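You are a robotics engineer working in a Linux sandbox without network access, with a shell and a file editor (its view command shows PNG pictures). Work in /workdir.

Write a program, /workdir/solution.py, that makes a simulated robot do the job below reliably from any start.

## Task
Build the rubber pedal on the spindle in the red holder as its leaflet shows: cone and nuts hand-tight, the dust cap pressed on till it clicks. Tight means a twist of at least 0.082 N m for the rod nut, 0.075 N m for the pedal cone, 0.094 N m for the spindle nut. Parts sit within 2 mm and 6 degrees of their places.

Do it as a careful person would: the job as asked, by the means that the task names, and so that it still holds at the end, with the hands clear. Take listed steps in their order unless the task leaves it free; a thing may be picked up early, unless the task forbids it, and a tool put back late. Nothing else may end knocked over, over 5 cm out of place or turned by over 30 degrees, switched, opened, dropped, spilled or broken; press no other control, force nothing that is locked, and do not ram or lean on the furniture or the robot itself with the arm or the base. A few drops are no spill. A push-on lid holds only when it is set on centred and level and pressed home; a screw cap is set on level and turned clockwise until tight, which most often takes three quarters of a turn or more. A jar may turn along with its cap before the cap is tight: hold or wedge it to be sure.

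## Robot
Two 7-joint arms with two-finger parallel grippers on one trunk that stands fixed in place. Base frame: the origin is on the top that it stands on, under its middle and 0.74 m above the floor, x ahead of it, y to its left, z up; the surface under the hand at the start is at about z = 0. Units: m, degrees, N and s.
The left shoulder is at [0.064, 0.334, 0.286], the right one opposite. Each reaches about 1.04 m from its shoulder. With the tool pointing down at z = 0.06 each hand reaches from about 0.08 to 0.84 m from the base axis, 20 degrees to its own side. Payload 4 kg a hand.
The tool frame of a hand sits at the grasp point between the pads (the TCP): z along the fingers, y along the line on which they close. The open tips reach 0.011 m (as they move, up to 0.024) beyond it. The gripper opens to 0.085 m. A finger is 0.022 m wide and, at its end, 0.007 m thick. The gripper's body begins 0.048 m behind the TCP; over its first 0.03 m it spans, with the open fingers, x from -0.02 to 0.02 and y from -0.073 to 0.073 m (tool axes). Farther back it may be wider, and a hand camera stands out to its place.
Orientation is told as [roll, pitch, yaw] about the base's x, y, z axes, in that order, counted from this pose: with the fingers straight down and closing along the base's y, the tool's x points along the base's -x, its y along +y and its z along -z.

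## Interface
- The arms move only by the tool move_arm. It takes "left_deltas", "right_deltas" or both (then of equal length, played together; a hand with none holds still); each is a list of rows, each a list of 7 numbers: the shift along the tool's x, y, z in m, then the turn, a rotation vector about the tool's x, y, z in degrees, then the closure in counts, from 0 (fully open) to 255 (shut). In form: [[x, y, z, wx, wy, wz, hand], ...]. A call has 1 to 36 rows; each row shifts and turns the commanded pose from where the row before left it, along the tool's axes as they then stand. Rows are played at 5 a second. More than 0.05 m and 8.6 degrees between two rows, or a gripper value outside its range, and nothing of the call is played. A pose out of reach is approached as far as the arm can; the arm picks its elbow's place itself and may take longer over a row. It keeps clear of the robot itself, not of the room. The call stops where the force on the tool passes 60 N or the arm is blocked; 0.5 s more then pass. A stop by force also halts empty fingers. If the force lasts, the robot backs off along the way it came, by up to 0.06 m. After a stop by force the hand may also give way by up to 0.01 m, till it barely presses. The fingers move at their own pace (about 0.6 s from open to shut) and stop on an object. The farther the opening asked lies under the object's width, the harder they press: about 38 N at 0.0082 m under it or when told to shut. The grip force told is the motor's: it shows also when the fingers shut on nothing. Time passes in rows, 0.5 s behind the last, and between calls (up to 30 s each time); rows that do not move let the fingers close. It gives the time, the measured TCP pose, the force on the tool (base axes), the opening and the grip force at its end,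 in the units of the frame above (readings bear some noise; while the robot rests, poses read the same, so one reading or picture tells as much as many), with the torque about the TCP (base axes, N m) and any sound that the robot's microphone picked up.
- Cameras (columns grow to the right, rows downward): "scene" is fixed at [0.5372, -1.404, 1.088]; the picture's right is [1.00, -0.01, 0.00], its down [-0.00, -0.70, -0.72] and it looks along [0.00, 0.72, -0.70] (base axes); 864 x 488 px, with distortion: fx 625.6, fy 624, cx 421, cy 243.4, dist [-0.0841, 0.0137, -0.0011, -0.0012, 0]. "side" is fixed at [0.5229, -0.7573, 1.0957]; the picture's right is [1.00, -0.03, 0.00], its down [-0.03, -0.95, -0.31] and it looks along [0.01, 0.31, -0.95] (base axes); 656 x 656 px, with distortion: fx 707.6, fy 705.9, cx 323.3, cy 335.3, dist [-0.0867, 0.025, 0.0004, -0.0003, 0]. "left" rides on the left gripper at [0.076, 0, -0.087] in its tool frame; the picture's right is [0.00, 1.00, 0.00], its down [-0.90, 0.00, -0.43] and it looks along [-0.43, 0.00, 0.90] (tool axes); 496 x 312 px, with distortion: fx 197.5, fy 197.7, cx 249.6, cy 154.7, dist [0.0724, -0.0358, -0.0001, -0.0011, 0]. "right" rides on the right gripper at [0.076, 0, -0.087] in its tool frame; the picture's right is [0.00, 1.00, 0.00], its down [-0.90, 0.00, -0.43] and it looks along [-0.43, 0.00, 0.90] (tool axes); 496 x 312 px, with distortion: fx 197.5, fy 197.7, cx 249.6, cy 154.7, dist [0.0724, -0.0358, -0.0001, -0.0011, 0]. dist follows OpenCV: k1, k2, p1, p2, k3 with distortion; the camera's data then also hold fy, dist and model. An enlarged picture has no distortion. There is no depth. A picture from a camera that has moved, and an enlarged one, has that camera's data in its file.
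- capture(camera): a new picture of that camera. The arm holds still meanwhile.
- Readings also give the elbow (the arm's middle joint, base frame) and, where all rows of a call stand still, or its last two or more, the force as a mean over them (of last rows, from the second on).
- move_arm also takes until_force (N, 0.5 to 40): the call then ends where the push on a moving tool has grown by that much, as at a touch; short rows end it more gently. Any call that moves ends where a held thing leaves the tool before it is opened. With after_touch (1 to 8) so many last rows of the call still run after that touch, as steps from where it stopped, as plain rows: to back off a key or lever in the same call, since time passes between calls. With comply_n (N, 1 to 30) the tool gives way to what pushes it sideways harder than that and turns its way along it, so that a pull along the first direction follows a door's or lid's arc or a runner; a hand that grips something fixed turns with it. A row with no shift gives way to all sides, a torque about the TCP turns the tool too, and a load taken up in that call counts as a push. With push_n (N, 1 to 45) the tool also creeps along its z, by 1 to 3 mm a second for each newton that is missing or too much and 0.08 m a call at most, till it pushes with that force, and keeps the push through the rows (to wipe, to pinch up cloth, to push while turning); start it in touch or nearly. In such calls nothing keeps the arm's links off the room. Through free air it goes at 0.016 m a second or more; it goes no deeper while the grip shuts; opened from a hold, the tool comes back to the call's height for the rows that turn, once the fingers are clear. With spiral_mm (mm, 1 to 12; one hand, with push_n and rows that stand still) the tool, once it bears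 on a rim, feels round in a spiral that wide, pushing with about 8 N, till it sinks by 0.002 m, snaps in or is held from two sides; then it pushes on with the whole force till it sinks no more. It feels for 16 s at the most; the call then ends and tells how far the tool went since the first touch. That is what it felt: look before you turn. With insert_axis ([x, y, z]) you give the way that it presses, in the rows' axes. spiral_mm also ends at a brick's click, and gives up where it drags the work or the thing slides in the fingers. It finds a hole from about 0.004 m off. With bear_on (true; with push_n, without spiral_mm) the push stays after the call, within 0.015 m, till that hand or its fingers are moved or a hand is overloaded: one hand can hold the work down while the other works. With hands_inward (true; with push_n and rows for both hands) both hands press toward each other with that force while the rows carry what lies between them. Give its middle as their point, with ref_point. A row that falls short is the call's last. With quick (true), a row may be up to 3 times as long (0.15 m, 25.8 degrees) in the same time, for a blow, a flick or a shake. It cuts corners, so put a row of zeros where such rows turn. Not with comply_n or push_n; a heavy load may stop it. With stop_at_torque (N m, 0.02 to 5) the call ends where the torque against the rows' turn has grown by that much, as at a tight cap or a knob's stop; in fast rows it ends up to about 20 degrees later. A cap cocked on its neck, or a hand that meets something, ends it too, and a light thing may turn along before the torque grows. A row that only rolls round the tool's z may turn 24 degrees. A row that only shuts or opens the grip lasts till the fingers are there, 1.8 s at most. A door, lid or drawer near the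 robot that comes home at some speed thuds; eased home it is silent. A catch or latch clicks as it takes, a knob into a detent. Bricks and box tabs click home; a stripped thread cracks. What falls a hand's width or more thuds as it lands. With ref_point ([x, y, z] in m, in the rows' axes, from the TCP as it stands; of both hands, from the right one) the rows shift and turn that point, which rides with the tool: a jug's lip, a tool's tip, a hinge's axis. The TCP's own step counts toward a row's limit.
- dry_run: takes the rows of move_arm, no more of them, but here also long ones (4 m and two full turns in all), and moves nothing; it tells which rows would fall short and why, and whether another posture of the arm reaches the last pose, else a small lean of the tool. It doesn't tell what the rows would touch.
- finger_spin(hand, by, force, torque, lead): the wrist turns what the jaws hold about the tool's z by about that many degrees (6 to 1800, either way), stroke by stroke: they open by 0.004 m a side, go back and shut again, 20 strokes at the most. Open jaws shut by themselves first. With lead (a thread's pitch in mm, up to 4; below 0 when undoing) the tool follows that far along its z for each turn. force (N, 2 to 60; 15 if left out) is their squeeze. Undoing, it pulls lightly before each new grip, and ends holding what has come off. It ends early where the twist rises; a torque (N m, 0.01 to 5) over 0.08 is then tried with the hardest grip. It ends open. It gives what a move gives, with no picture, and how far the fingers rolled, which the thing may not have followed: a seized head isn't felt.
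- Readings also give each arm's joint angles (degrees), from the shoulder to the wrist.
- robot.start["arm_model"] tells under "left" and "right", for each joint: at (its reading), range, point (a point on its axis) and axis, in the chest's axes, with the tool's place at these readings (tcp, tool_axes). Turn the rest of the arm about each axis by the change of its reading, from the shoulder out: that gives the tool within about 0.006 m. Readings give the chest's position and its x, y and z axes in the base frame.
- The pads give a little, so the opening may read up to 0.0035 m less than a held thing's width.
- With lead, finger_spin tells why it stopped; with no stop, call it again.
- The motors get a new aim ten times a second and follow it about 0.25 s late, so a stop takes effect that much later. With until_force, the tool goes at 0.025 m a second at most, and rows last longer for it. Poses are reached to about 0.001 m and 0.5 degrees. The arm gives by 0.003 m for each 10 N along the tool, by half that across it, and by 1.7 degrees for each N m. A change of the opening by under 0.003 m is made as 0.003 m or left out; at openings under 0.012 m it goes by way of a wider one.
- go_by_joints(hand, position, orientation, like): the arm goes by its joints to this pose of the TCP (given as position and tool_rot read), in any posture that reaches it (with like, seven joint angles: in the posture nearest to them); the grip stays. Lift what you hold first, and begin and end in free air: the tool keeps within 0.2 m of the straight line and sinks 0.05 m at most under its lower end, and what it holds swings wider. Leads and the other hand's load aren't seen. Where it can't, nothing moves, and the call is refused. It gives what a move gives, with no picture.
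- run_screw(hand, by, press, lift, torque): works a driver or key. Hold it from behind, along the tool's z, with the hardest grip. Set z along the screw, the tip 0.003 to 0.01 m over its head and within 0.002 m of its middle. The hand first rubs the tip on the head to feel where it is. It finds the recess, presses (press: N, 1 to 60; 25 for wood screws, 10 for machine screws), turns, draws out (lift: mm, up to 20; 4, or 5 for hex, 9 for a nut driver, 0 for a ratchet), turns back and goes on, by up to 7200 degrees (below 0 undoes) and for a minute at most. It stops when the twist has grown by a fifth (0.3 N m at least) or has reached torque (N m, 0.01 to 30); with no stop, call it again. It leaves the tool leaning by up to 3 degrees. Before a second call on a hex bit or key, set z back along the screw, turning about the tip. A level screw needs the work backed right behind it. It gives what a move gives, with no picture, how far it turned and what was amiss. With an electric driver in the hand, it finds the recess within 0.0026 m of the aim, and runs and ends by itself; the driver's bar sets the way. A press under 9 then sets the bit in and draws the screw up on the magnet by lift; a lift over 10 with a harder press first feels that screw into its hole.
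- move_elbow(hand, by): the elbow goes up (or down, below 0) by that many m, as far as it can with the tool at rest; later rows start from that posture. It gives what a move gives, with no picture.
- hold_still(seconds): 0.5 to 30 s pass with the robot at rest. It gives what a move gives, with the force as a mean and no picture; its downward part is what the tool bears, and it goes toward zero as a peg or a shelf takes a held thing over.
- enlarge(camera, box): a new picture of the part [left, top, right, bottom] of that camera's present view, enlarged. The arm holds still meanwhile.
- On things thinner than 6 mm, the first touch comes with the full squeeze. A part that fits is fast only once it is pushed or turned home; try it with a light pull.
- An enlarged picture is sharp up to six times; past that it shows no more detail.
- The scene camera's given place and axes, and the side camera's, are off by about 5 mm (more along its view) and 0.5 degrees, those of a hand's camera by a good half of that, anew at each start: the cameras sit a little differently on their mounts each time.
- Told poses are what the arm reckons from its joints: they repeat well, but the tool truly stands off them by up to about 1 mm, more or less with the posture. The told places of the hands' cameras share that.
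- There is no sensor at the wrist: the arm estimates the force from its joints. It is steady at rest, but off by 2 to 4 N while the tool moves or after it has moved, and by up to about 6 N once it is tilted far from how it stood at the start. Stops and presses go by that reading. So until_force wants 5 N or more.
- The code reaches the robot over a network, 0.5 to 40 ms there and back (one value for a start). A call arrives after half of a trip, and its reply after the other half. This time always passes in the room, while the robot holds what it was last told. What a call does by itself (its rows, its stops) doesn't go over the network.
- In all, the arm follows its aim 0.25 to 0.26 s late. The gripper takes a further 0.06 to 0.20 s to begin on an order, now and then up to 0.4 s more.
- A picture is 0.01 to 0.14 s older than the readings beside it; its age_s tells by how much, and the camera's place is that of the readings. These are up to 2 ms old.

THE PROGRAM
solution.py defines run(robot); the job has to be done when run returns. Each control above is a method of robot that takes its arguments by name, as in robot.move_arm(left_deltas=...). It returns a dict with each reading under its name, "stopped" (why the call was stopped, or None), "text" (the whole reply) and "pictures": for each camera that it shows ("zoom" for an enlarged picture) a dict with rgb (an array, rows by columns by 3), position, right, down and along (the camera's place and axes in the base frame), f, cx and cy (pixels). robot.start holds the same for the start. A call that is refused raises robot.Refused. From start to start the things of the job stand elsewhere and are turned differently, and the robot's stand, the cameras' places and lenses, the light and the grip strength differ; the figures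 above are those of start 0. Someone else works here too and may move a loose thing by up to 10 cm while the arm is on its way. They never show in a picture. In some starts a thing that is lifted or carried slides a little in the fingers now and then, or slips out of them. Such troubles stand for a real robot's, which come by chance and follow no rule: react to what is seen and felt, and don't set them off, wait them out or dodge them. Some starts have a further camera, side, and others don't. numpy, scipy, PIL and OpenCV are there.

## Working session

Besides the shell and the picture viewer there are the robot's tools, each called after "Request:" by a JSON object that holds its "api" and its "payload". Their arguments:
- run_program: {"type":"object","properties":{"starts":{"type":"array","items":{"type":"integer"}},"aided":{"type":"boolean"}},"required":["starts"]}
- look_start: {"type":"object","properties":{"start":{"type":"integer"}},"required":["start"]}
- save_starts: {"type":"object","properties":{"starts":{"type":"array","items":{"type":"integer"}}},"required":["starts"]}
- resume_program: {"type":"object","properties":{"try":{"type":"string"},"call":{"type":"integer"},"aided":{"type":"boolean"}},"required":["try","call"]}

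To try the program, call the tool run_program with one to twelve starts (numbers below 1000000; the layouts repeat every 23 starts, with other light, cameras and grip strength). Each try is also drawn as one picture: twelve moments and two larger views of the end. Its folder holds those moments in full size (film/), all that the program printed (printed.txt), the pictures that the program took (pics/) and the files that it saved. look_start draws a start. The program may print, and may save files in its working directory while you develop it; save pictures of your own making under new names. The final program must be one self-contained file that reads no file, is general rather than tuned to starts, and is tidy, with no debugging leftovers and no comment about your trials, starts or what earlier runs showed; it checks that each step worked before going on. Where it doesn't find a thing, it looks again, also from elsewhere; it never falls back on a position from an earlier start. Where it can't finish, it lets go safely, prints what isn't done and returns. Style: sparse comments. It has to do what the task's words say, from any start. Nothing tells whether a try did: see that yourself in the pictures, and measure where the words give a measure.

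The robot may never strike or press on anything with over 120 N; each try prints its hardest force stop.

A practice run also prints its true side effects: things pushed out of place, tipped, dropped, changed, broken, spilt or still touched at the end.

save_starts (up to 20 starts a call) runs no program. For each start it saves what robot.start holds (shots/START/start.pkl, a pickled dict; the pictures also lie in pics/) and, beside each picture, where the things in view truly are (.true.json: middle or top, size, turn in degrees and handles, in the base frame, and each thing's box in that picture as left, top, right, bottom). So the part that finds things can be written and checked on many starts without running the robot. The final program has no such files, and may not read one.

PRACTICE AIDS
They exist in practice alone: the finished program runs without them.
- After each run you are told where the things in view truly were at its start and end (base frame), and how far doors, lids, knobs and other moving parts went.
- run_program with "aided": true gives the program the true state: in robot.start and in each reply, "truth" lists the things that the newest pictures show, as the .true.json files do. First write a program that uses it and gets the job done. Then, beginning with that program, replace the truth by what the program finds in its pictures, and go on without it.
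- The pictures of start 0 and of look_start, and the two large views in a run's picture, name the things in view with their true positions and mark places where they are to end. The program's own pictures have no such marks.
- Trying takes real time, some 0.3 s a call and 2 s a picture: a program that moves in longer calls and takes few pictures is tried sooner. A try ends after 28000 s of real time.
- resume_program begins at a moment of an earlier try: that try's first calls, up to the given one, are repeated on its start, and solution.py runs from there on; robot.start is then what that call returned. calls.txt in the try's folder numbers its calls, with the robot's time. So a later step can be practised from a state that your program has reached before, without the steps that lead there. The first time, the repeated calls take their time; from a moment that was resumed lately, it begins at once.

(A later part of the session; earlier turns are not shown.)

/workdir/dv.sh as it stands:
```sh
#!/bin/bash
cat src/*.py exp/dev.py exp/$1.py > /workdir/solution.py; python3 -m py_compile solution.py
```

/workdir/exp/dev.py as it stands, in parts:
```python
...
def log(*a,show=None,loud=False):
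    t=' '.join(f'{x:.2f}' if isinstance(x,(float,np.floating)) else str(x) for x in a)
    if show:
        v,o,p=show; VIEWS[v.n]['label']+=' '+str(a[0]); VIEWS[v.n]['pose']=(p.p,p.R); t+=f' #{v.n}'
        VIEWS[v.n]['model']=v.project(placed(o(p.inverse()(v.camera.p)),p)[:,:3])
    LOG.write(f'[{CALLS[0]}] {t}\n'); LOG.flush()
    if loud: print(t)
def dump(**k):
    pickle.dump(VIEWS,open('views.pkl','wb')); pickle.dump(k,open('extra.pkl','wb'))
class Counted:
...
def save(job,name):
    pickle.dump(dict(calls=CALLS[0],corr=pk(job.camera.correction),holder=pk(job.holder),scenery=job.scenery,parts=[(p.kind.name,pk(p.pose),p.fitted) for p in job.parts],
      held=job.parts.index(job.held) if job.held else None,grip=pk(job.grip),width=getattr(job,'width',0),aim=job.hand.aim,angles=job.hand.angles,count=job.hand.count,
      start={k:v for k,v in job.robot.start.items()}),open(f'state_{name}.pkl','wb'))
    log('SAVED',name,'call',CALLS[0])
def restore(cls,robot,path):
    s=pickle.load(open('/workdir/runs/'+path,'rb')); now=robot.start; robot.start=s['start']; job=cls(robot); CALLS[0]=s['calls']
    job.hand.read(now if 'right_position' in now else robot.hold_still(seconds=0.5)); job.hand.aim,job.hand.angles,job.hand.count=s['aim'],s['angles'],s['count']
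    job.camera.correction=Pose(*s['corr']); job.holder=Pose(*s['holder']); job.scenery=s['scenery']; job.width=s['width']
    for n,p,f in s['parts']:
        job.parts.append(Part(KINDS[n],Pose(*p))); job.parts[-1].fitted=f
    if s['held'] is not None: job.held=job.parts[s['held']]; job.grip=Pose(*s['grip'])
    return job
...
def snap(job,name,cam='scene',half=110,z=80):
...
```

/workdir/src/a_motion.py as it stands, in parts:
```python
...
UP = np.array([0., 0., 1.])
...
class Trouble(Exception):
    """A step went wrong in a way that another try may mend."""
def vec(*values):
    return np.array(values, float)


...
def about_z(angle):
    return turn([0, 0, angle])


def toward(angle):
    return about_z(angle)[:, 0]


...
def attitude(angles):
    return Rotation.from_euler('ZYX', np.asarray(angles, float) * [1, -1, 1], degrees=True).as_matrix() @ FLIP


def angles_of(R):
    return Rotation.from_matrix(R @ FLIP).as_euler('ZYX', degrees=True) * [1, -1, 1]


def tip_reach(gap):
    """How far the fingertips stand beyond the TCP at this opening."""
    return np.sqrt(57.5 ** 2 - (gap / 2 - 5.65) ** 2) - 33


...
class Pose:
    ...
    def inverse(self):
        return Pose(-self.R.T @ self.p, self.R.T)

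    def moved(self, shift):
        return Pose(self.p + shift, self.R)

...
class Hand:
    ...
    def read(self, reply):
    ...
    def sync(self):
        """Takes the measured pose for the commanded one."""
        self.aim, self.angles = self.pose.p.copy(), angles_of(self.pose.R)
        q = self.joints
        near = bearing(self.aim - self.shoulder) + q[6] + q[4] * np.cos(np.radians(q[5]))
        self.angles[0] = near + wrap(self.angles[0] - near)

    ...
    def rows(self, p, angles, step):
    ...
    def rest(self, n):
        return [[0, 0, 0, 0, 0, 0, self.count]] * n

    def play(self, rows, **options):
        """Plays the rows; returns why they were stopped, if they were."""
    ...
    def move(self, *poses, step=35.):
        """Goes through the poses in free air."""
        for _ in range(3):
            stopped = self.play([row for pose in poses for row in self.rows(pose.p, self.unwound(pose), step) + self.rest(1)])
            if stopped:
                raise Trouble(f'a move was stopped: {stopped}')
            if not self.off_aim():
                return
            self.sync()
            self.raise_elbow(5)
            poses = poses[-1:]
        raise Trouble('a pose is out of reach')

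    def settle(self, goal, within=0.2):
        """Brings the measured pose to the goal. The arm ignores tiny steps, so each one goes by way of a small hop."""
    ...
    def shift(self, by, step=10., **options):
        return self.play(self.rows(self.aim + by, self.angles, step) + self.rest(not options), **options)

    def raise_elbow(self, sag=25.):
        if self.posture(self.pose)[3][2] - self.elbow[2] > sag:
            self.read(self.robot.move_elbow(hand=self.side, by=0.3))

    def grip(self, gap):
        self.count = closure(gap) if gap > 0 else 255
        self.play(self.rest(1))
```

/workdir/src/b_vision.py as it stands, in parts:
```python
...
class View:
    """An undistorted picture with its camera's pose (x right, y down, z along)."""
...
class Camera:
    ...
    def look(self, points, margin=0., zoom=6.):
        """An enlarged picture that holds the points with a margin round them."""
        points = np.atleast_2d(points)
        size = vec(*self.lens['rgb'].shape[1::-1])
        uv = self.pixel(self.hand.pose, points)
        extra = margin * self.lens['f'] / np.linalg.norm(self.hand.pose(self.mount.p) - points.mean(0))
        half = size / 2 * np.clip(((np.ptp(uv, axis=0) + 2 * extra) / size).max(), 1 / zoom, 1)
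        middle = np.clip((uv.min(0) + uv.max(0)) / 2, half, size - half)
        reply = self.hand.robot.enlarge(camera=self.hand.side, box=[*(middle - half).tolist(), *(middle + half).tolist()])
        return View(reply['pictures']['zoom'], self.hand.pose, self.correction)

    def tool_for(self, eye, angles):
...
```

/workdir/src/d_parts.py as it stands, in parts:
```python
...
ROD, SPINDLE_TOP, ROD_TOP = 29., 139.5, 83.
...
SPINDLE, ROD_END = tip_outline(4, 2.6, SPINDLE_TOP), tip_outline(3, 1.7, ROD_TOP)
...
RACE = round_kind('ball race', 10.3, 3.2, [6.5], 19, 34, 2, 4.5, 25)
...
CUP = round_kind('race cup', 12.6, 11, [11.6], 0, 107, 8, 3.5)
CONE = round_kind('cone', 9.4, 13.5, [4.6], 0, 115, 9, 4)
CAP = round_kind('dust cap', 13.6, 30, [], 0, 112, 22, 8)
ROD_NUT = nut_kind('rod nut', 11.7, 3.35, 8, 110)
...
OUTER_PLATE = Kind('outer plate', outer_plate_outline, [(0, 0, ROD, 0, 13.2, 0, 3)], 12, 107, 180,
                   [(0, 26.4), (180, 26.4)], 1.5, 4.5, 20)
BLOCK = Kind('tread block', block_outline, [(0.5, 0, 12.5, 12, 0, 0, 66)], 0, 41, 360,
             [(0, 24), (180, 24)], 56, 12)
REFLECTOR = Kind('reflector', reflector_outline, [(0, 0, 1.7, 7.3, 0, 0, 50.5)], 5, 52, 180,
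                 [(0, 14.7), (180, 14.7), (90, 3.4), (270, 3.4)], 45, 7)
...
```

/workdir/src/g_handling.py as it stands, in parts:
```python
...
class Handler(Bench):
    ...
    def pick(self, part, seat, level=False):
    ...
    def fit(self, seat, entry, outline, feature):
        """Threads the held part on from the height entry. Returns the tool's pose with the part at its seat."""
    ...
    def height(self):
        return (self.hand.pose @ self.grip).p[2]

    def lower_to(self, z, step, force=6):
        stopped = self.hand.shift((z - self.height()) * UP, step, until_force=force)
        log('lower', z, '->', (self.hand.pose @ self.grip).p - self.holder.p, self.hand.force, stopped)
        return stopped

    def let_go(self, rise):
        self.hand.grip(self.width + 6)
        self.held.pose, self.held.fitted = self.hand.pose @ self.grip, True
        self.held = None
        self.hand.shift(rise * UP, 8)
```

```bash
cd /workdir && cat >> exp/dev.py <<'EOF'
def brief(o): return ' | '.join(l for l in o['text'].splitlines() if not l.startswith(('left_','chest','right_joint','right_elbow','right_pos','right_tool','right_ft','truth')))
EOF
cat > exp/e8.py <<'EOF'
def run(robot):
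    robot=Counted(robot); job=restore(Handler,robot,'010_start0/state_nut_hover.pkl'); hand=job.hand; CALLS[0]=335; hand.sync()
    def spin(name,by,n,torque):
        for i in range(n):
            o=hand.read(robot.finger_spin(hand='right',by=by,lead=1.0,torque=torque)); hand.sync()
            log(brief(o)); log(angles_of(hand.pose.R),job.height(),o['stopped'])
            snap(job,f'{name}{i+1}',half=50,z=115)
            if o['stopped'] or o['fingers rolled']<by-10: break
    try:
        def one(kind): return min((p for p in job.parts if p.kind is kind and not p.fitted),key=lambda p:p.pose.p[0])
        spin('nut',1440,2,0.11)
        spin('nutb',90,1,0.11)
        job.let_go(60); save(job,'nut')
        kind=CUP; LABEL[0]=kind.name; part=one(kind); seat=job.holder.moved(kind.seat*UP)
        for kind,z in ((CUP,107),(RACE,112),(CONE,125)):
            LABEL[0]=kind.name; part=one(kind); seat=job.holder.moved(z*UP); kind.tilt=0
            job.pick(part,seat,kind is CONE)
            pose,above=job.fit(seat,SPINDLE_TOP,SPINDLE,job.holder)
            if job.lower_to(SPINDLE_TOP-3,1): raise Trouble('hit')
            for z in np.arange(SPINDLE_TOP-6,z+above-4,-3):
                if job.lower_to(z,1) or job.height()>z+2.5: break
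            snap(job,kind.name+'0',half=50,z=115)
            if kind is CONE:
                save(job,'cone_on'); spin('cone',1800,6,0.1)
            job.let_go(60); part.pose=pose
            job.camera.look(pose(kind.hull),8)
            snap(job,kind.name+'1',half=50,z=115); save(job,kind.name)
    except Trouble as e: log('TROUBLE',e,loud=True)
    finally: dump()
EOF
./dv.sh e8; tail -1 runs/010_start0/calls.txt
```

```text
335 630.6 s enlarge
```

Request:
{"api": "resume_program", "payload": {"try": "010_start0", "call": 335, "aided": true}}

```text
start 0: the program ran to its end; ended at 730 s after 19 calls; force stops 0; side effects: pedal lens1 is still touched; pedal cup is still touched; picture: runs/011_start0/film.png
truly, at the start (base frame, m): dust seal middle [0.404, -0.333, 0.021], turned -36.0 degrees; pedal ball race middle [0.438, -0.358, 0.021], turned -36.0 degrees; inner plate middle [0.521, -0.26, 0.043], turned -55.0 degrees; pedal barrel middle [0.567, -0.233, 0.033], turned -3.0 degrees; tread block middle [0.587, -0.174, 0.033], turned 4.0 degrees; tread block middle [0.635, -0.262, 0.033], turned 73.0 degrees; pedal reflector middle [0.748, -0.331, 0.031], turned -46.0 degrees; pedal reflector middle [0.783, -0.366, 0.031], turned -46.0 degrees; outer plate middle [0.863, -0.455, 0.014], turned -45.0 degrees; race cup middle [0.703, -0.356, 0.005], turned -46.0 degrees; pedal ball race middle [0.472, -0.382, 0.021], turned -36.0 degrees; brass washer middle [0.506, -0.407, 0.02], turned -36.0 degrees; rod nut middle [0.488, -0.534, 0.004], turned 63.0 degrees; rod nut middle [0.842, -0.503, 0.004], turned 98.0 degrees; pedal cone middle [0.836, -0.632, 0.007], turned -120.0 degrees; spindle nut middle [0.74, -0.51, 0.004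], turned -163.0 degrees
truly, at the end (base frame, m): inner plate middle [0.657, -0.389, 0.077], turned -45.0 degrees; pedal barrel middle [0.658, -0.389, 0.074], turned -14.0 degrees; tread block middle [0.678, -0.409, 0.074], turned -44.0 degrees; tread block middle [0.636, -0.368, 0.074], turned 134.0 degrees; pedal reflector middle [0.724, -0.459, 0.002], turned -42.0 degrees; pedal reflector middle [0.696, -0.349, 0.01], turned 130.0 degrees; outer plate middle [0.657, -0.389, 0.109], turned -44.0 degrees; race cup middle [0.709, -0.36, 0.005], turned -43.0 degrees; pedal ball race middle [0.472, -0.382, 0.021], turned -36.0 degrees; brass washer middle [0.506, -0.407, 0.02], turned -36.0 degrees; rod nut middle [0.678, -0.41, 0.114], turned 35.0 degrees; rod nut middle [0.842, -0.503, 0.004], turned 98.0 degrees; pedal cone middle [0.836, -0.632, 0.007], turned -120.0 degrees; spindle nut middle [0.74, -0.51, 0.004], turned -163.0 degrees; pedal dust cap middle [0.59, -0.309, 0.016], turned 106.0 degrees; slotted block middle [0.766, -0.349, 0.011], turned -46.0 degrees
TROUBLE the race cup was not gripped
```

```bash
cd /workdir && cat runs/011_start0/log.txt | grep -v "true outer" | cut -c1-600
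```

```text
[336] time_s: 695.5 | right_mean force: [-0.23, -0.55, 0.22] | right_wrist_torque: [-0.04, 0.21, -0.08] | right_finger_gap: 0.0192 | right_grasp_force: 0.0 | fingers rolled: 723.0 | strokes: 7 | stopped: the twist at the wrist rose to the torque asked for
[336] [-48.4  -1.5   1.6] 111.66 the twist at the wrist rose to the torque asked for
[337]   true rod nut [ 29.1   1.4 114. ] [0.11, 0.118] yaw 87.15 tilt 0
[338] time_s: 706.7 | right_mean force: [0.31, -0.89, -1.16] | right_wrist_torque: [0.12, 0.09, -0.08] | right_finger_gap: 0.0192 | right_grasp_force: 0.0 | fingers rolled: 2.0 | strokes: 2 | stopped: the twist at the wrist rose to the torque asked for
[338] [-57.1  -1.7   1.7] 111.67 the twist at the wrist rose to the torque asked for
[339]   true rod nut [ 29.2  -0.1 114. ] [0.11, 0.118] yaw 80.15 tilt 0
[341] SAVED nut call 341
[341] grip race cup 46.42 [-121.   10.    0.] 25.20 room 2.97
[344] sight race cup [ 702.85 -357.      0.05] -46.00 0.78 #0
[346] hover [-0.01  0.07  0.01] 0.44 #1
[346] both [ 702.82 -356.99    0.22] -46.00 0.59
[353] at [ 0.07 -0.07 -3.7 ]
[354] gap 15.50 0.40 [-2.3  1.3  7.7]
[354] TROUBLE the race cup was not gripped
```

```bash
cd /workdir && cat > exp/e9.py <<'EOF'
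def run(robot):
    robot=Counted(robot); job=restore(Handler,robot,'008_start0/state_barrel.pkl'); hand=job.hand
    def spin(name,by,n,torque,axis,heading):
        for i in range(n):
            o=hand.read(robot.finger_spin(hand='right',by=by,lead=1.0,torque=torque)); hand.sync()
            log(brief(o)); log(angles_of(hand.pose.R),(hand.pose@job.grip).p-axis.p)
            snap(job,f'{name}{i+1}',half=50,z=115)
            if o['stopped'] or o['fingers rolled']<by-10: break
    try:
        for p in job.parts:
            if p.fitted: p.pose.p[2]=p.kind.seat
        def one(kind): return min((p for p in job.parts if p.kind is kind and not p.fitted),key=lambda p:p.pose.p[0])
        blocks=[]
        for side in (0,180):
            kind=BLOCK; LABEL[0]=kind.name; part=one(kind)
            seat=job.holder@Pose(ROD*toward(side)+kind.seat*UP,about_z(side))
            job.pick(part,seat)
            pose,above=job.fit(seat,121,ROD_END,seat.moved(-3*UP))
            if job.lower_to(121-6,1): raise Trouble('hit')
            job.lower_to(kind.seat+above+4,3); job.lower_to(kind.seat+above-(above==0)*3,1)
            job.let_go(60); part.pose=pose; blocks.append(part)
            save(job,f'block{side}')
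        for k,b in enumerate(blocks):
            kind=REFLECTOR; LABEL[0]=kind.name; part=one(kind)
            seat=b.pose@Pose([9.2,0,11])
            job.pick(part,seat)
            pose,above=job.fit(seat,107,block_top_outline,b.pose)
            job.lower_to(105,1); hand.shift(-2*b.pose.R[:,0],1); log('in',b.pose.inverse()((hand.pose@job.grip).p),hand.force)
            job.lower_to(99,1); log('in',b.pose.inverse()((hand.pose@job.grip).p),hand.force)
            if job.height()>101.5: raise Trouble('hit')
            hand.shift(1*b.pose.R[:,0]-UP,1)
            job.lower_to(kind.seat+above,2)
            job.let_go(30); part.pose=pose
            job.camera.look(pose(kind.hull),8)
            snap(job,f'all refl{k}'); save(job,f'refl{k}')
        kind=OUTER_PLATE; LABEL[0]=kind.name; part=one(kind); seat=job.holder.moved(kind.seat*UP)
        job.pick(part,seat)
        pose,above=job.fit(seat,SPINDLE_TOP,rods_outline,job.holder.moved(38*UP))
        job.lower_to(126,3); job.hand.settle(pose.moved(18*UP)@job.grip.inverse())
        job.lower_to(kind.seat+above-(above==0)*3,1)
        job.let_go(60); part.pose=pose
        save(job,f'outer')
        for side in (0,180):
            kind=ROD_NUT; LABEL[0]=kind.name; part=one(kind)
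            seat=job.holder@Pose(ROD*toward(side)+kind.seat*UP,about_z(15))
            job.pick(part,seat,True)
            pose,above=job.fit(seat,121,ROD_END,seat.moved(-72*UP))
            job.lower_to(113,1); spin('nut',1800,3,0.11,pose,0)
            job.let_go(60); part.pose=pose; save(job,f'nut{side}')
        for kind,z in ((CUP,107),(RACE,112),(CONE,125)):
            LABEL[0]=kind.name; part=one(kind); seat=job.holder.moved(z*UP); kind.tilt=0
            job.pick(part,seat,kind is CONE)
            pose,above=job.fit(seat,SPINDLE_TOP,SPINDLE,job.holder)
            if job.lower_to(SPINDLE_TOP-3,1): raise Trouble('hit')
            for z in np.arange(SPINDLE_TOP-6,z+above-4,-3):
                if job.lower_to(z,1) or job.height()>z+2.5: break
            snap(job,kind.name+'0',half=50,z=115)
            if kind is CONE:
                save(job,'cone_on'); spin('cone',1800,6,0.1,pose,0)
            job.let_go(60); part.pose=pose
            job.camera.look(pose(kind.hull),8)
            snap(job,kind.name+'1',half=50,z=115); save(job,kind.name)
    except Trouble as e: log('TROUBLE',e,loud=True)
    finally: dump()
EOF
./dv.sh e9
```

```text
(no output)
```

Request:
{"api": "resume_program", "payload": {"try": "008_start0", "call": 148, "aided": true}}

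```text
start 0: the program ran to its end; ended at 566 s after 170 calls; force stops 0; side effects: none; picture: runs/012_start0/film.png
truly, at the start (base frame, m): dust seal middle [0.404, -0.333, 0.021], turned -36.0 degrees; pedal ball race middle [0.438, -0.358, 0.021], turned -36.0 degrees; inner plate middle [0.521, -0.26, 0.043], turned -55.0 degrees; pedal barrel middle [0.567, -0.233, 0.033], turned -3.0 degrees; tread block middle [0.587, -0.174, 0.033], turned 4.0 degrees; tread block middle [0.635, -0.262, 0.033], turned 73.0 degrees; pedal reflector middle [0.748, -0.331, 0.031], turned -46.0 degrees; pedal reflector middle [0.783, -0.366, 0.031], turned -46.0 degrees; outer plate middle [0.863, -0.455, 0.014], turned -45.0 degrees; race cup middle [0.703, -0.356, 0.005], turned -46.0 degrees; pedal ball race middle [0.472, -0.382, 0.021], turned -36.0 degrees; brass washer middle [0.506, -0.407, 0.02], turned -36.0 degrees; rod nut middle [0.488, -0.534, 0.004], turned 63.0 degrees; rod nut middle [0.842, -0.503, 0.004], turned 98.0 degrees; pedal cone middle [0.836, -0.632, 0.007], turned -120.0 degrees; spindle nut middle [0.74, -0.51, 0.004], turned -163.0 degrees
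truly, at the end (base frame, m): inner plate middle [0.658, -0.389, 0.077], turned -46.0 degrees; pedal barrel middle [0.658, -0.389, 0.074], turned -16.0 degrees; tread block middle [0.678, -0.411, 0.074], turned -48.0 degrees; tread block middle [0.637, -0.367, 0.074], turned 133.0 degrees; pedal reflector middle [0.683, -0.416, 0.081], turned -48.0 degrees; pedal reflector middle [0.631, -0.361, 0.081], turned -47.0 degrees; outer plate middle [0.657, -0.389, 0.109], turned -46.0 degrees; race cup middle [0.703, -0.356, 0.005], turned -46.0 degrees; pedal ball race middle [0.472, -0.382, 0.021], turned -36.0 degrees; brass washer middle [0.506, -0.407, 0.02], turned -36.0 degrees; rod nut middle [0.678, -0.41, 0.118], turned -90.0 degrees; rod nut middle [0.842, -0.503, 0.004], turned 98.0 degrees; pedal cone middle [0.836, -0.632, 0.007], turned -120.0 degrees; spindle nut middle [0.74, -0.51, 0.004], turned -163.0 degrees; pedal dust cap middle [0.59, -0.309, 0.016], turned 106.0 degrees; slotted block middle [0.766, -0.349, 0.011], turned -46.0 degrees
TROUBLE there is no free way for the hand
```

```bash
cd /workdir && cat runs/012_start0/log.txt | grep -v "true \(outer\|dust\|inner\|pedal bar\)\|sight\|hover\|both\|settled" | cut -c1-260 | sed 's/right_mean force.*right_grasp_force//; s/stopped in row.*/STOP/'
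```

```text
[148] grip tread block 3.20 [ 4. -0.  0.] 24 room 25.00
[158] at [ 0.63 -0.07  0.08]
[159] gap 24.00 32.70 [-0.6 -1.   1.8]
[161] held [0.51 0.09 0.  ] [ 0.01 -0.17 -0.12] 0.76 0.61 24.00 loose [-0.19  0.08  0.21] 0.06 #2
[161] seat [-45.53   0.42   0.1 ] 0
[163] target [-0.35  0.42 -0.02] 0.00 0.95 #3
[165] held [-0.48 -0.35  0.  ] [-0.01  0.04 -0.01] 0.75 0.53 24.00 loose [-0.29  0.02  0.32] 0.19 #4
[172] lower 115 -> [ 19.95 -20.63 115.38] [-0.5  0.2  0.2] None
[173] lower 45 -> [ 21.38 -21.4  104.88] [ 1.1 -1.2  0.8] STOP
[175] lower 38 -> [ 21.32 -20.23  40.38] [-1.4 -0.8  4.5] None
[177] SAVED block0 call 177
[177] grip tread block 8.50 [-107.   -0.    0.] 24 room 25.00
[187] at [-0.25  0.17 -0.25]
[188] gap 24.00 33.90 [-0.6 -0.3 -0.3]
[190] held [-0.38 -0.58 -0.  ] [-0.03  0.19 -0.04] 0.73 0.50 24.00 loose [-1.04 -0.09  1.28] 0.73 #7
[190] seat [-44.87  -0.37  -0.16] 0
[192] target [-0.59 -0.39 -0.02] 0.00 0.71 #8
[194] held [0.23 0.49 0.  ] [-0.06  0.09 -0.01] 0.74 0.48 24.00 loose [-1.82  0.05  2.1 ] 1.17 #9
[196] lower 115 -> [-21.06  19.96 114.95] [-0.3 -0.3  0. ] None
[197] lower 45 -> [-21.56  20.56  45.25] [-1.  -0.6  0.9] None
[198] lower 38 -> [-20.98  20.57  40.55] [-1.4 -0.5  4.7] None
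[200] SAVED block180 call 200
[200] grip reflector 48.83 [-46.  -0.   0.] 14.70 room 25.00
[210] at [-0.12  0.61  0.42]
[211] gap 14.70 33.60 [-0.7 -0.9  1. ]
[213] held [0.04 0.15 0.  ] [ 0.04 -0.18 -0.09] 0.90 0.64 14.70 loose [-0.35  0.03  0.47] 0.14 #12
[213] seat [-44.82  -0.02  -0.15] 22
[215] target [ 0.56 -0.56  0.06] -1.02 0.70 #13
[217] held [-0.42 -0.34 -0.  ] [ 0.05  0.37 -0.06] 0.76 0.59 14.70 loose [-0.24  0.01  0.29] 0.20 #14
[224] lower 105 -> [ 27.22 -26.58 105.3 ] [-1.3 -1.5 -0.1] None
[225] in [ 7.32  0.21 64.72] [-0.5 -0.4 -0.7]
[226] lower 99 -> [ 25.24 -25.56  97.9 ] [-0.1 -0.3  0.1] None
[226] in [ 7.46 -0.18 56.92] [-0.1 -0.3  0.1]
[228] lower 74 -> [ 25.94 -25.66  74.5 ] [-0.5 -0.9  0.4] None
[232]   true tread block [29.9  0.7 74. ] [0.041, 0.107] yaw -0.85 tilt 0
[232]   true tread block [-30.2  -0.2  74. ] [0.041, 0.107] yaw -179.85 tilt 0
[232]   true pedal reflector [36.9  0.7 81. ] [0.056, 0.107] yaw -0.85 tilt 0
[232] SAVED refl0 call 232
[232] grip reflector 52.37 [-46.   5.   0.] 14.70 room 25.00
[241] at [-0.03 -0.39  0.16]
[242] gap 14.70 31.10 [1.  0.8 0.8]
[244] held [-0.52  0.06  0.  ] [-0.17 -0.16  0.09] 0.84 0.74 14.70 loose [-0.1  -0.02  0.15] 0.14 #18
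[244] seat [-45.19   5.36   0.05] 18
[246] target [-0.6   0.17  0.03] 0.01 0.64 #19
[248] held [ 0.22  0.09 -0.  ] [-0.03  0.1   0.04] 0.87 0.68 14.70 loose [-0.03  0.    0.04] 0.05 #20
[255] lower 105 -> [-28.22  26.75 104.85] [0.5 0.  0.5] None
[256] in [ 7.74 -0.12 63.78] [-0.2  0.1 -0.5]
[257] lower 99 -> [-26.22  26.15  98.75] [0.3 0.7 0.1] None
[257] in [ 7.89 -0.55 57.78] [0.3 0.7 0.1]
[259] lower 70 -> [-27.32  27.15  70.05] [0.2 0.7 0.4] None
[263]   true tread block [29.9  0.7 74. ] [0.041, 0.107] yaw -0.85 tilt 0
[263]   true tread block [-30.2  -0.2  74. ] [0.041, 0.107] yaw -179.85 tilt 0
[263]   true pedal reflector [36.9  0.7 81. ] [0.056, 0.107] yaw -0.85 tilt 0
[263]   true pedal reflector [-38.7  -0.2  81. ] [0.055, 0.106] yaw 0.15 tilt 0
[263] SAVED refl1 call 263
[263] grip outer plate 12.48 [-45.  25.  -0.] 26.40 room 19.47
[270] at [ 0.12 -0.14  0.2 ]
[271] gap 26.50 31.80 [-0.6  0.5 -1.1]
[273] held [ 0.44 -0.55  0.  ] [-0.02  0.02  0.17] 0.93 0.60 26.50 loose [-0.97 -0.08  1.39] 0.17 #24
[273] seat [-45.28  24.97   0.24] 0
[275] target [-0.52  0.29 -0.1 ] 0.69 0.78 #25
[277] held [-0.35  0.48  0.  ] [-0.01  0.03  0.03] 0.80 0.57 26.50 loose [-1.05 -0.07  1.31] 0.38 #26
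[283] lower 126 -> [ -0.02  -0.23 126.12] [-1.1 -1.5 -1.4] None
[290] lower 104 -> [  0.12  -0.21 108.8 ] [ 1.1 -0.8 -0.1] STOP
[292] SAVED outer call 292
[292] grip rod nut 0.10 [-27.  -0.   0.] 11.70 room 25.00
[299] at [0.39 0.31 0.24]
[300] gap 12.00 32.50 [ 0.8 -0.5  0.3]
[302] held [-0.33 -0.15  0.  ] [0.02 0.03 0.03] 0.90 0.59 12.00 loose [-0.42 -0.09  0.65] 0.96 #29
[302] seat [0.03 0.08 0.08] 0
[304] target [0.09 0.54 0.01] -0.00 0.73 #30
[306] held [ 0.37  0.27 -0.  ] [ 0.01 -0.02  0.02] 0.78 0.50 12.00 loose [ 0.86  0.08 -1.1 ] 0.47 #31
[313] lower 113 -> [ 20.83 -19.88 115.49] [-1.4 -0.8  3.6] None
[314] time_s: 561.8 | : 0.1 | fingers rolled: 900.0 | strokes: 6
[314] [179.8  -0.7   0.7] [0.19 0.52 2.59]
[315]   true rod nut [ 29.2  -0.1 118. ] [0.113, 0.122] yaw -44.85 tilt 0
[317] SAVED nut0 call 317
[317] grip rod nut 76.20 [ 8. 15.  0.] 11.70 room 25.00
[318] TROUBLE there is no free way for the hand
```

```bash
cd /workdir && sed -n '/^31[2-5] /p' runs/012_start0/calls.txt; python3 - <<'EOF'
s=open('src/b_vision.py').read()
s=s.replace('''        reply = self.hand.robot.enlarge(camera=self.hand.side, box=[*(middle - half).tolist(), *(middle + half).tolist()])
        return View(reply['pictures']['zoom'], self.hand.pose, self.correction)
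''','''        for _ in range(3):
            before = self.hand.pose.p
            reply = self.hand.read(self.hand.robot.enlarge(camera=self.hand.side, box=np.r_[middle - half, middle + half].tolist()))
            if np.linalg.norm(self.hand.pose.p - before) < 0.16:
                break
            log('MOVING', self.hand.pose.p - before)
            self.hand.wait()
        return View(reply['pictures']['zoom'], self.hand.pose, self.correction)
''')
open('src/b_vision.py','w').write(s)
s=open('src/a_motion.py').read()
s=s.replace('''    def raise_elbow(self''','''    def wait(self):
        self.read(self.robot.hold_still(seconds=0.5))

    def raise_elbow(self''')
open('src/a_motion.py','w').write(s)
s=open('src/d_parts.py').read()
s=s.replace("5, 52, 180,","5, 56, 180,").replace("'dust cap', 13.6, 30,","'dust cap', 13.6, 32,")
open('src/d_parts.py','w').write(s)
EOF
cat > exp/e10.py <<'EOF'
def run(robot):
    robot=Counted(robot); job=restore(Handler,robot,'012_start0/state_nut0.pkl'); hand=job.hand
    def one(kind): return min((p for p in job.parts if p.kind is kind and not p.fitted),key=lambda p:p.pose.p[0])
    def spin(name,by,n,torque,axis):
        for i in range(n):
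            t=robot.last['time_s']; h=hand.angles[0]
            o=hand.read(robot.finger_spin(hand='right',by=by,lead=1.0,torque=torque)); hand.sync()
            log('spin',by,o['fingers rolled'],o['strokes'],o['time_s']-t,o['stopped'],hand.angles-[h,0,0],(hand.pose@job.grip).p-axis.p)
            hand.play(hand.rows(hand.aim,vec(h,0,0),10)+hand.rest(1))
            if o['stopped']: break
        snap(job,name,half=50,z=115)
    try:
        hand.play(hand.rows(hand.aim,vec(0,0,0),10)+hand.rest(1))
        for i in range(4): hand.wait(); log('wait',hand.pose.p)
        seat=job.holder@Pose(ROD*toward(0)+110*UP,about_z(15))
        hand.grip(19.5); T=Pose(seat.p+(2+tip_reach(19))*UP,attitude([0,0,0]))
        hand.move(T,step=5); hand.settle(T)
        for h in range(0,-165,-15):
            hand.play(hand.rows(hand.aim,vec(h,0,0),10)+hand.rest(2)); log('graze',h,hand.pose.p-T.p,hand.force,hand.gap)
        hand.play(hand.rows(hand.aim,vec(0,0,0),10)+hand.rest(2)); hand.shift(2.5*UP)
        for by in (60,90,120,180,240): spin('nut',by,1,0.11,seat)
        spin('nut',360,4,0.11,seat)
        hand.shift(60*UP,8)
        for kind,z in ((CUP,107),(RACE,112),(CONE,125)):
            LABEL[0]=kind.name; part=one(kind); seat=job.holder.moved(z*UP); kind.tilt=0
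            job.pick(part,seat,kind is CONE)
            pose,above=job.fit(seat,SPINDLE_TOP,SPINDLE,job.holder)
            if job.lower_to(SPINDLE_TOP-3,1): raise Trouble('hit')
            for z in np.arange(SPINDLE_TOP-6,z+above-4,-3):
                if job.lower_to(z,1) or job.height()>z+2.5: break
            snap(job,kind.name+'0',half=50,z=115)
            if kind is CONE:
                save(job,'cone_on'); spin('cone',720,14,0.1,pose)
            job.let_go(60); part.pose=pose
            job.camera.look(pose(kind.hull),8)
            snap(job,kind.name+'1',half=50,z=115); save(job,kind.name)
    except Trouble as e: log('TROUBLE',e,loud=True)
    finally: dump()
EOF
./dv.sh e10
```

```text
312 497.8 s move_arm
313 500.9 s move_arm
314 561.8 s finger_spin
315 561.8 s enlarge
```

Request:
{"api": "resume_program", "payload": {"try": "012_start0", "call": 317, "aided": true}}

```text
start 0: the program crashed; ended at 614 s after 27 calls; force stops 0; side effects: none; picture: runs/013_start0/film.png
truly, at the start (base frame, m): dust seal middle [0.404, -0.333, 0.021], turned -36.0 degrees; pedal ball race middle [0.438, -0.358, 0.021], turned -36.0 degrees; inner plate middle [0.521, -0.26, 0.043], turned -55.0 degrees; pedal barrel middle [0.567, -0.233, 0.033], turned -3.0 degrees; tread block middle [0.587, -0.174, 0.033], turned 4.0 degrees; tread block middle [0.635, -0.262, 0.033], turned 73.0 degrees; pedal reflector middle [0.748, -0.331, 0.031], turned -46.0 degrees; pedal reflector middle [0.783, -0.366, 0.031], turned -46.0 degrees; outer plate middle [0.863, -0.455, 0.014], turned -45.0 degrees; race cup middle [0.703, -0.356, 0.005], turned -46.0 degrees; pedal ball race middle [0.472, -0.382, 0.021], turned -36.0 degrees; brass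 washer middle [0.506, -0.407, 0.02], turned -36.0 degrees; rod nut middle [0.488, -0.534, 0.004], turned 63.0 degrees; rod nut middle [0.842, -0.503, 0.004], turned 98.0 degrees; pedal cone middle [0.836, -0.632, 0.007], turned -120.0 degrees; spindle nut middle [0.74, -0.51, 0.004], turned -163.0 degrees
truly, at the end (base frame, m): inner plate middle [0.658, -0.389, 0.077], turned -45.0 degrees; pedal barrel middle [0.658, -0.389, 0.074], turned -15.0 degrees; tread block middle [0.679, -0.41, 0.074], turned -47.0 degrees; tread block middle [0.637, -0.368, 0.074], turned 135.0 degrees; pedal reflector middle [0.684, -0.416, 0.081], turned -47.0 degrees; pedal reflector middle [0.631, -0.362, 0.081], turned -45.0 degrees; outer plate middle [0.657, -0.389, 0.109], turned -45.0 degrees; race cup middle [0.703, -0.356, 0.005], turned -46.0 degrees; pedal ball race middle [0.472, -0.382, 0.021], turned -36.0 degrees; brass washer middle [0.506, -0.407, 0.02], turned -36.0 degrees; rod nut middle [0.678, -0.409, 0.117], turned -150.0 degrees; rod nut middle [0.842, -0.503, 0.004], turned 98.0 degrees; pedal cone middle [0.836, -0.632, 0.007], turned -120.0 degrees; spindle nut middle [0.74, -0.51, 0.004], turned -163.0 degrees; pedal dust cap middle [0.59, -0.309, 0.016], turned 106.0 degrees; slotted block middle [0.766, -0.349, 0.011], turned -46.0 degrees
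Traceback (most recent call last):
  File "solution.py", line 1034, in run
    for by in (60,90,120,180,240): spin('nut',by,1,0.11,seat)
                                   ~~~~^^^^^^^^^^^^^^^^^^^^^^
  File "solution.py", line 1021, in spin
    log('spin',by,o['fingers rolled'],o['strokes'],o['time_s']-t,o['stopped'],hand.angles-[h,0,0],(hand.pose@job.grip).p-axis.p)
                                                                                                   ~~~~~~~~~^~~~~~~~~
  File "solution.py", line 75, in __matmul__
    return Pose(self(other.p), self.R @ other.R)
                     ^^^^^^^
AttributeError: 'NoneType' object has no attribute 'p'
```

```bash
cd /workdir && cat runs/013_start0/log.txt | grep -v "true \(outer\|dust\|inner\|pedal bar\)\|sight\|settled" | cut -c1-260 | sed 's/right_mean force.*right_grasp_force//; s/stopped in row.*/STOP/'
```

```text
[319] wait [ 677.5 -408.8  199. ]
[320] wait [ 677.5 -408.8  199. ]
[321] wait [ 677.5 -408.8  199. ]
[322] wait [ 677.5 -408.8  199. ]
[331] graze 0 [ 0.47  0.06 -0.72] [-1.2  0.2  0.4] 19.20
[332] graze -15 [ 0.17  0.06 -0.62] [-0.8  0.5  0.8] 19.20
[333] graze -30 [ 0.27  0.36 -0.52] [-0.8 -0.5 -0.7] 19.20
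[334] graze -45 [ 0.27 -0.34 -0.22] [-1.1  0.  -0.2] 19.20
[335] graze -60 [-0.23 -0.04  0.08] [ 0.  -0.7 -1.3] 19.20
[336] graze -75 [ 0.17  0.06 -0.42] [-0.4 -0.7 -1. ] 19.20
[337] graze -90 [ 0.47 -0.24 -0.22] [-1.  -1.4 -1. ] 19.20
[338] graze -105 [ 0.07  0.16 -0.62] [-0.4 -1.3  0.2] 19.20
[339] graze -120 [ 0.07  0.26 -0.02] [-1.2 -0.7 -1.6] 19.20
[340] graze -135 [ 0.37  0.06 -0.72] [ 0.1  0.3 -1.5] 19.20
[341] graze -150 [ 0.47  0.26 -0.42] [ 2.  -1.8 -1.1] 19.20
```

```bash
cd /workdir && python3 - <<'EOF'
s=open('exp/e10.py').read()
a=s.index("        for h in range(0,-165"); b=s.index("        hand.shift(60*UP,8)")
s=s[:a]+"        job.grip=T.inverse()@seat; hand.shift(2.5*UP)\n        for by in (90,180): spin('nut',by,1,0.11,seat)\n        spin('nut',720,4,0.11,seat)\n"+s[b:]
s=s.replace("        for i in range(4): hand.wait(); log('wait',hand.pose.p)\n","")
open('exp/e10.py','w').write(s)
EOF
./dv.sh e10
```

```text
(no output)
```

Request:
{"api": "resume_program", "payload": {"try": "012_start0", "call": 317, "aided": true}}

```text
start 0: the program crashed; ended at 595 s after 13 calls; force stops 0; side effects: none; picture: runs/014_start0/film.png
truly, at the start (base frame, m): dust seal middle [0.404, -0.333, 0.021], turned -36.0 degrees; pedal ball race middle [0.438, -0.358, 0.021], turned -36.0 degrees; inner plate middle [0.521, -0.26, 0.043], turned -55.0 degrees; pedal barrel middle [0.567, -0.233, 0.033], turned -3.0 degrees; tread block middle [0.587, -0.174, 0.033], turned 4.0 degrees; tread block middle [0.635, -0.262, 0.033], turned 73.0 degrees; pedal reflector middle [0.748, -0.331, 0.031], turned -46.0 degrees; pedal reflector middle [0.783, -0.366, 0.031], turned -46.0 degrees; outer plate middle [0.863, -0.455, 0.014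], turned -45.0 degrees; race cup middle [0.703, -0.356, 0.005], turned -46.0 degrees; pedal ball race middle [0.472, -0.382, 0.021], turned -36.0 degrees; brass washer middle [0.506, -0.407, 0.02], turned -36.0 degrees; rod nut middle [0.488, -0.534, 0.004], turned 63.0 degrees; rod nut middle [0.842, -0.503, 0.004], turned 98.0 degrees; pedal cone middle [0.836, -0.632, 0.007], turned -120.0 degrees; spindle nut middle [0.74, -0.51, 0.004], turned -163.0 degrees
truly, at the end (base frame, m): inner plate middle [0.658, -0.389, 0.077], turned -46.0 degrees; pedal barrel middle [0.658, -0.389, 0.074], turned -15.0 degrees; tread block middle [0.679, -0.41, 0.074], turned -48.0 degrees; tread block middle [0.637, -0.367, 0.074], turned 134.0 degrees; pedal reflector middle [0.684, -0.416, 0.081], turned -47.0 degrees; pedal reflector middle [0.631, -0.362, 0.081], turned -46.0 degrees; outer plate middle [0.657, -0.389, 0.109], turned -45.0 degrees; race cup middle [0.703, -0.356, 0.005], turned -46.0 degrees; pedal ball race middle [0.472, -0.382, 0.021], turned -36.0 degrees; brass washer middle [0.506, -0.407, 0.02], turned -36.0 degrees; rod nut middle [0.678, -0.409, 0.117], turned -180.0 degrees; rod nut middle [0.842, -0.503, 0.004], turned 98.0 degrees; pedal cone middle [0.836, -0.632, 0.007], turned -120.0 degrees; spindle nut middle [0.74, -0.51, 0.004], turned -163.0 degrees; pedal dust cap middle [0.59, -0.309, 0.016], turned 106.0 degrees; slotted block middle [0.766, -0.349, 0.011], turned -46.0 degrees
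Traceback (most recent call last):
  File "solution.py", line 1031, in run
    for by in (90,180): spin('nut',by,1,0.11,seat)
                        ~~~~^^^^^^^^^^^^^^^^^^^^^^
  File "solution.py", line 1019, in spin
    t=robot.last['time_s']; h=hand.angles[0]
      ~~~~~~~~~~^^^^^^^^^^
KeyError: 'time_s'
```

```bash
cd /workdir && cat runs/014_start0/log.txt | grep -v "true \(outer\|dust\|inner\|pedal bar\)\|settled" | cut -c1-260 | sed 's/right_mean force.*right_grasp_force//; s/stopped in row.*/STOP/'; python3 vw.py 014 "range(0,20)" 6 0.66
```

```text
[328] spin 90 90.00 2 7.40 None [-89.7  -0.2   0.1] [-0.28 -0.25  1.58]
[330]   true rod nut [ 28.4   0.7 117. ] [0.113, 0.121] yaw -134.85 tilt 0Traceback (most recent call last):
  File "/workdir/vw.py", line 21, in <module>
    idx=[i for i in eval(sys.argv[2]) if i<len(V)]; sheet([drawn(V[i]) for i in idx],int(sys.argv[3]),scale=float(sys.argv[4]) if len(sys.argv)>4 else 1,labels=[f"{i} {V[i]['label']}" for i in idx],out=sys.argv[5] if len(sys.argv)>5 else '/workdir/tmp/m1.png')
                                                    ~~~~~^^^^^^^^^^^^^^^^^^^^^^^^^^^^^^^^^^^^^^^^^^^^^^^^^^^^^^^^^^^^^^^^^^^^^^^^^^^^^^^^^^^^^^^^^^^^^^^^^^^^^^^^^^^^^^^^^^^^^^^^^^^^^^^^^^^^^^^^^^^^^^^^^^^^^^^^^^^^^^^^^^^^^^^^^^^^^^^^^^^^^^^^^^^^^^^^^^^^^^^^^^^
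  File "/workdir/vw.py", line 5, in sheet
    h=max(i.shape[0] for i in ims); w=max(i.shape[1] for i in ims)
ValueError: max() iterable argument is empty
```

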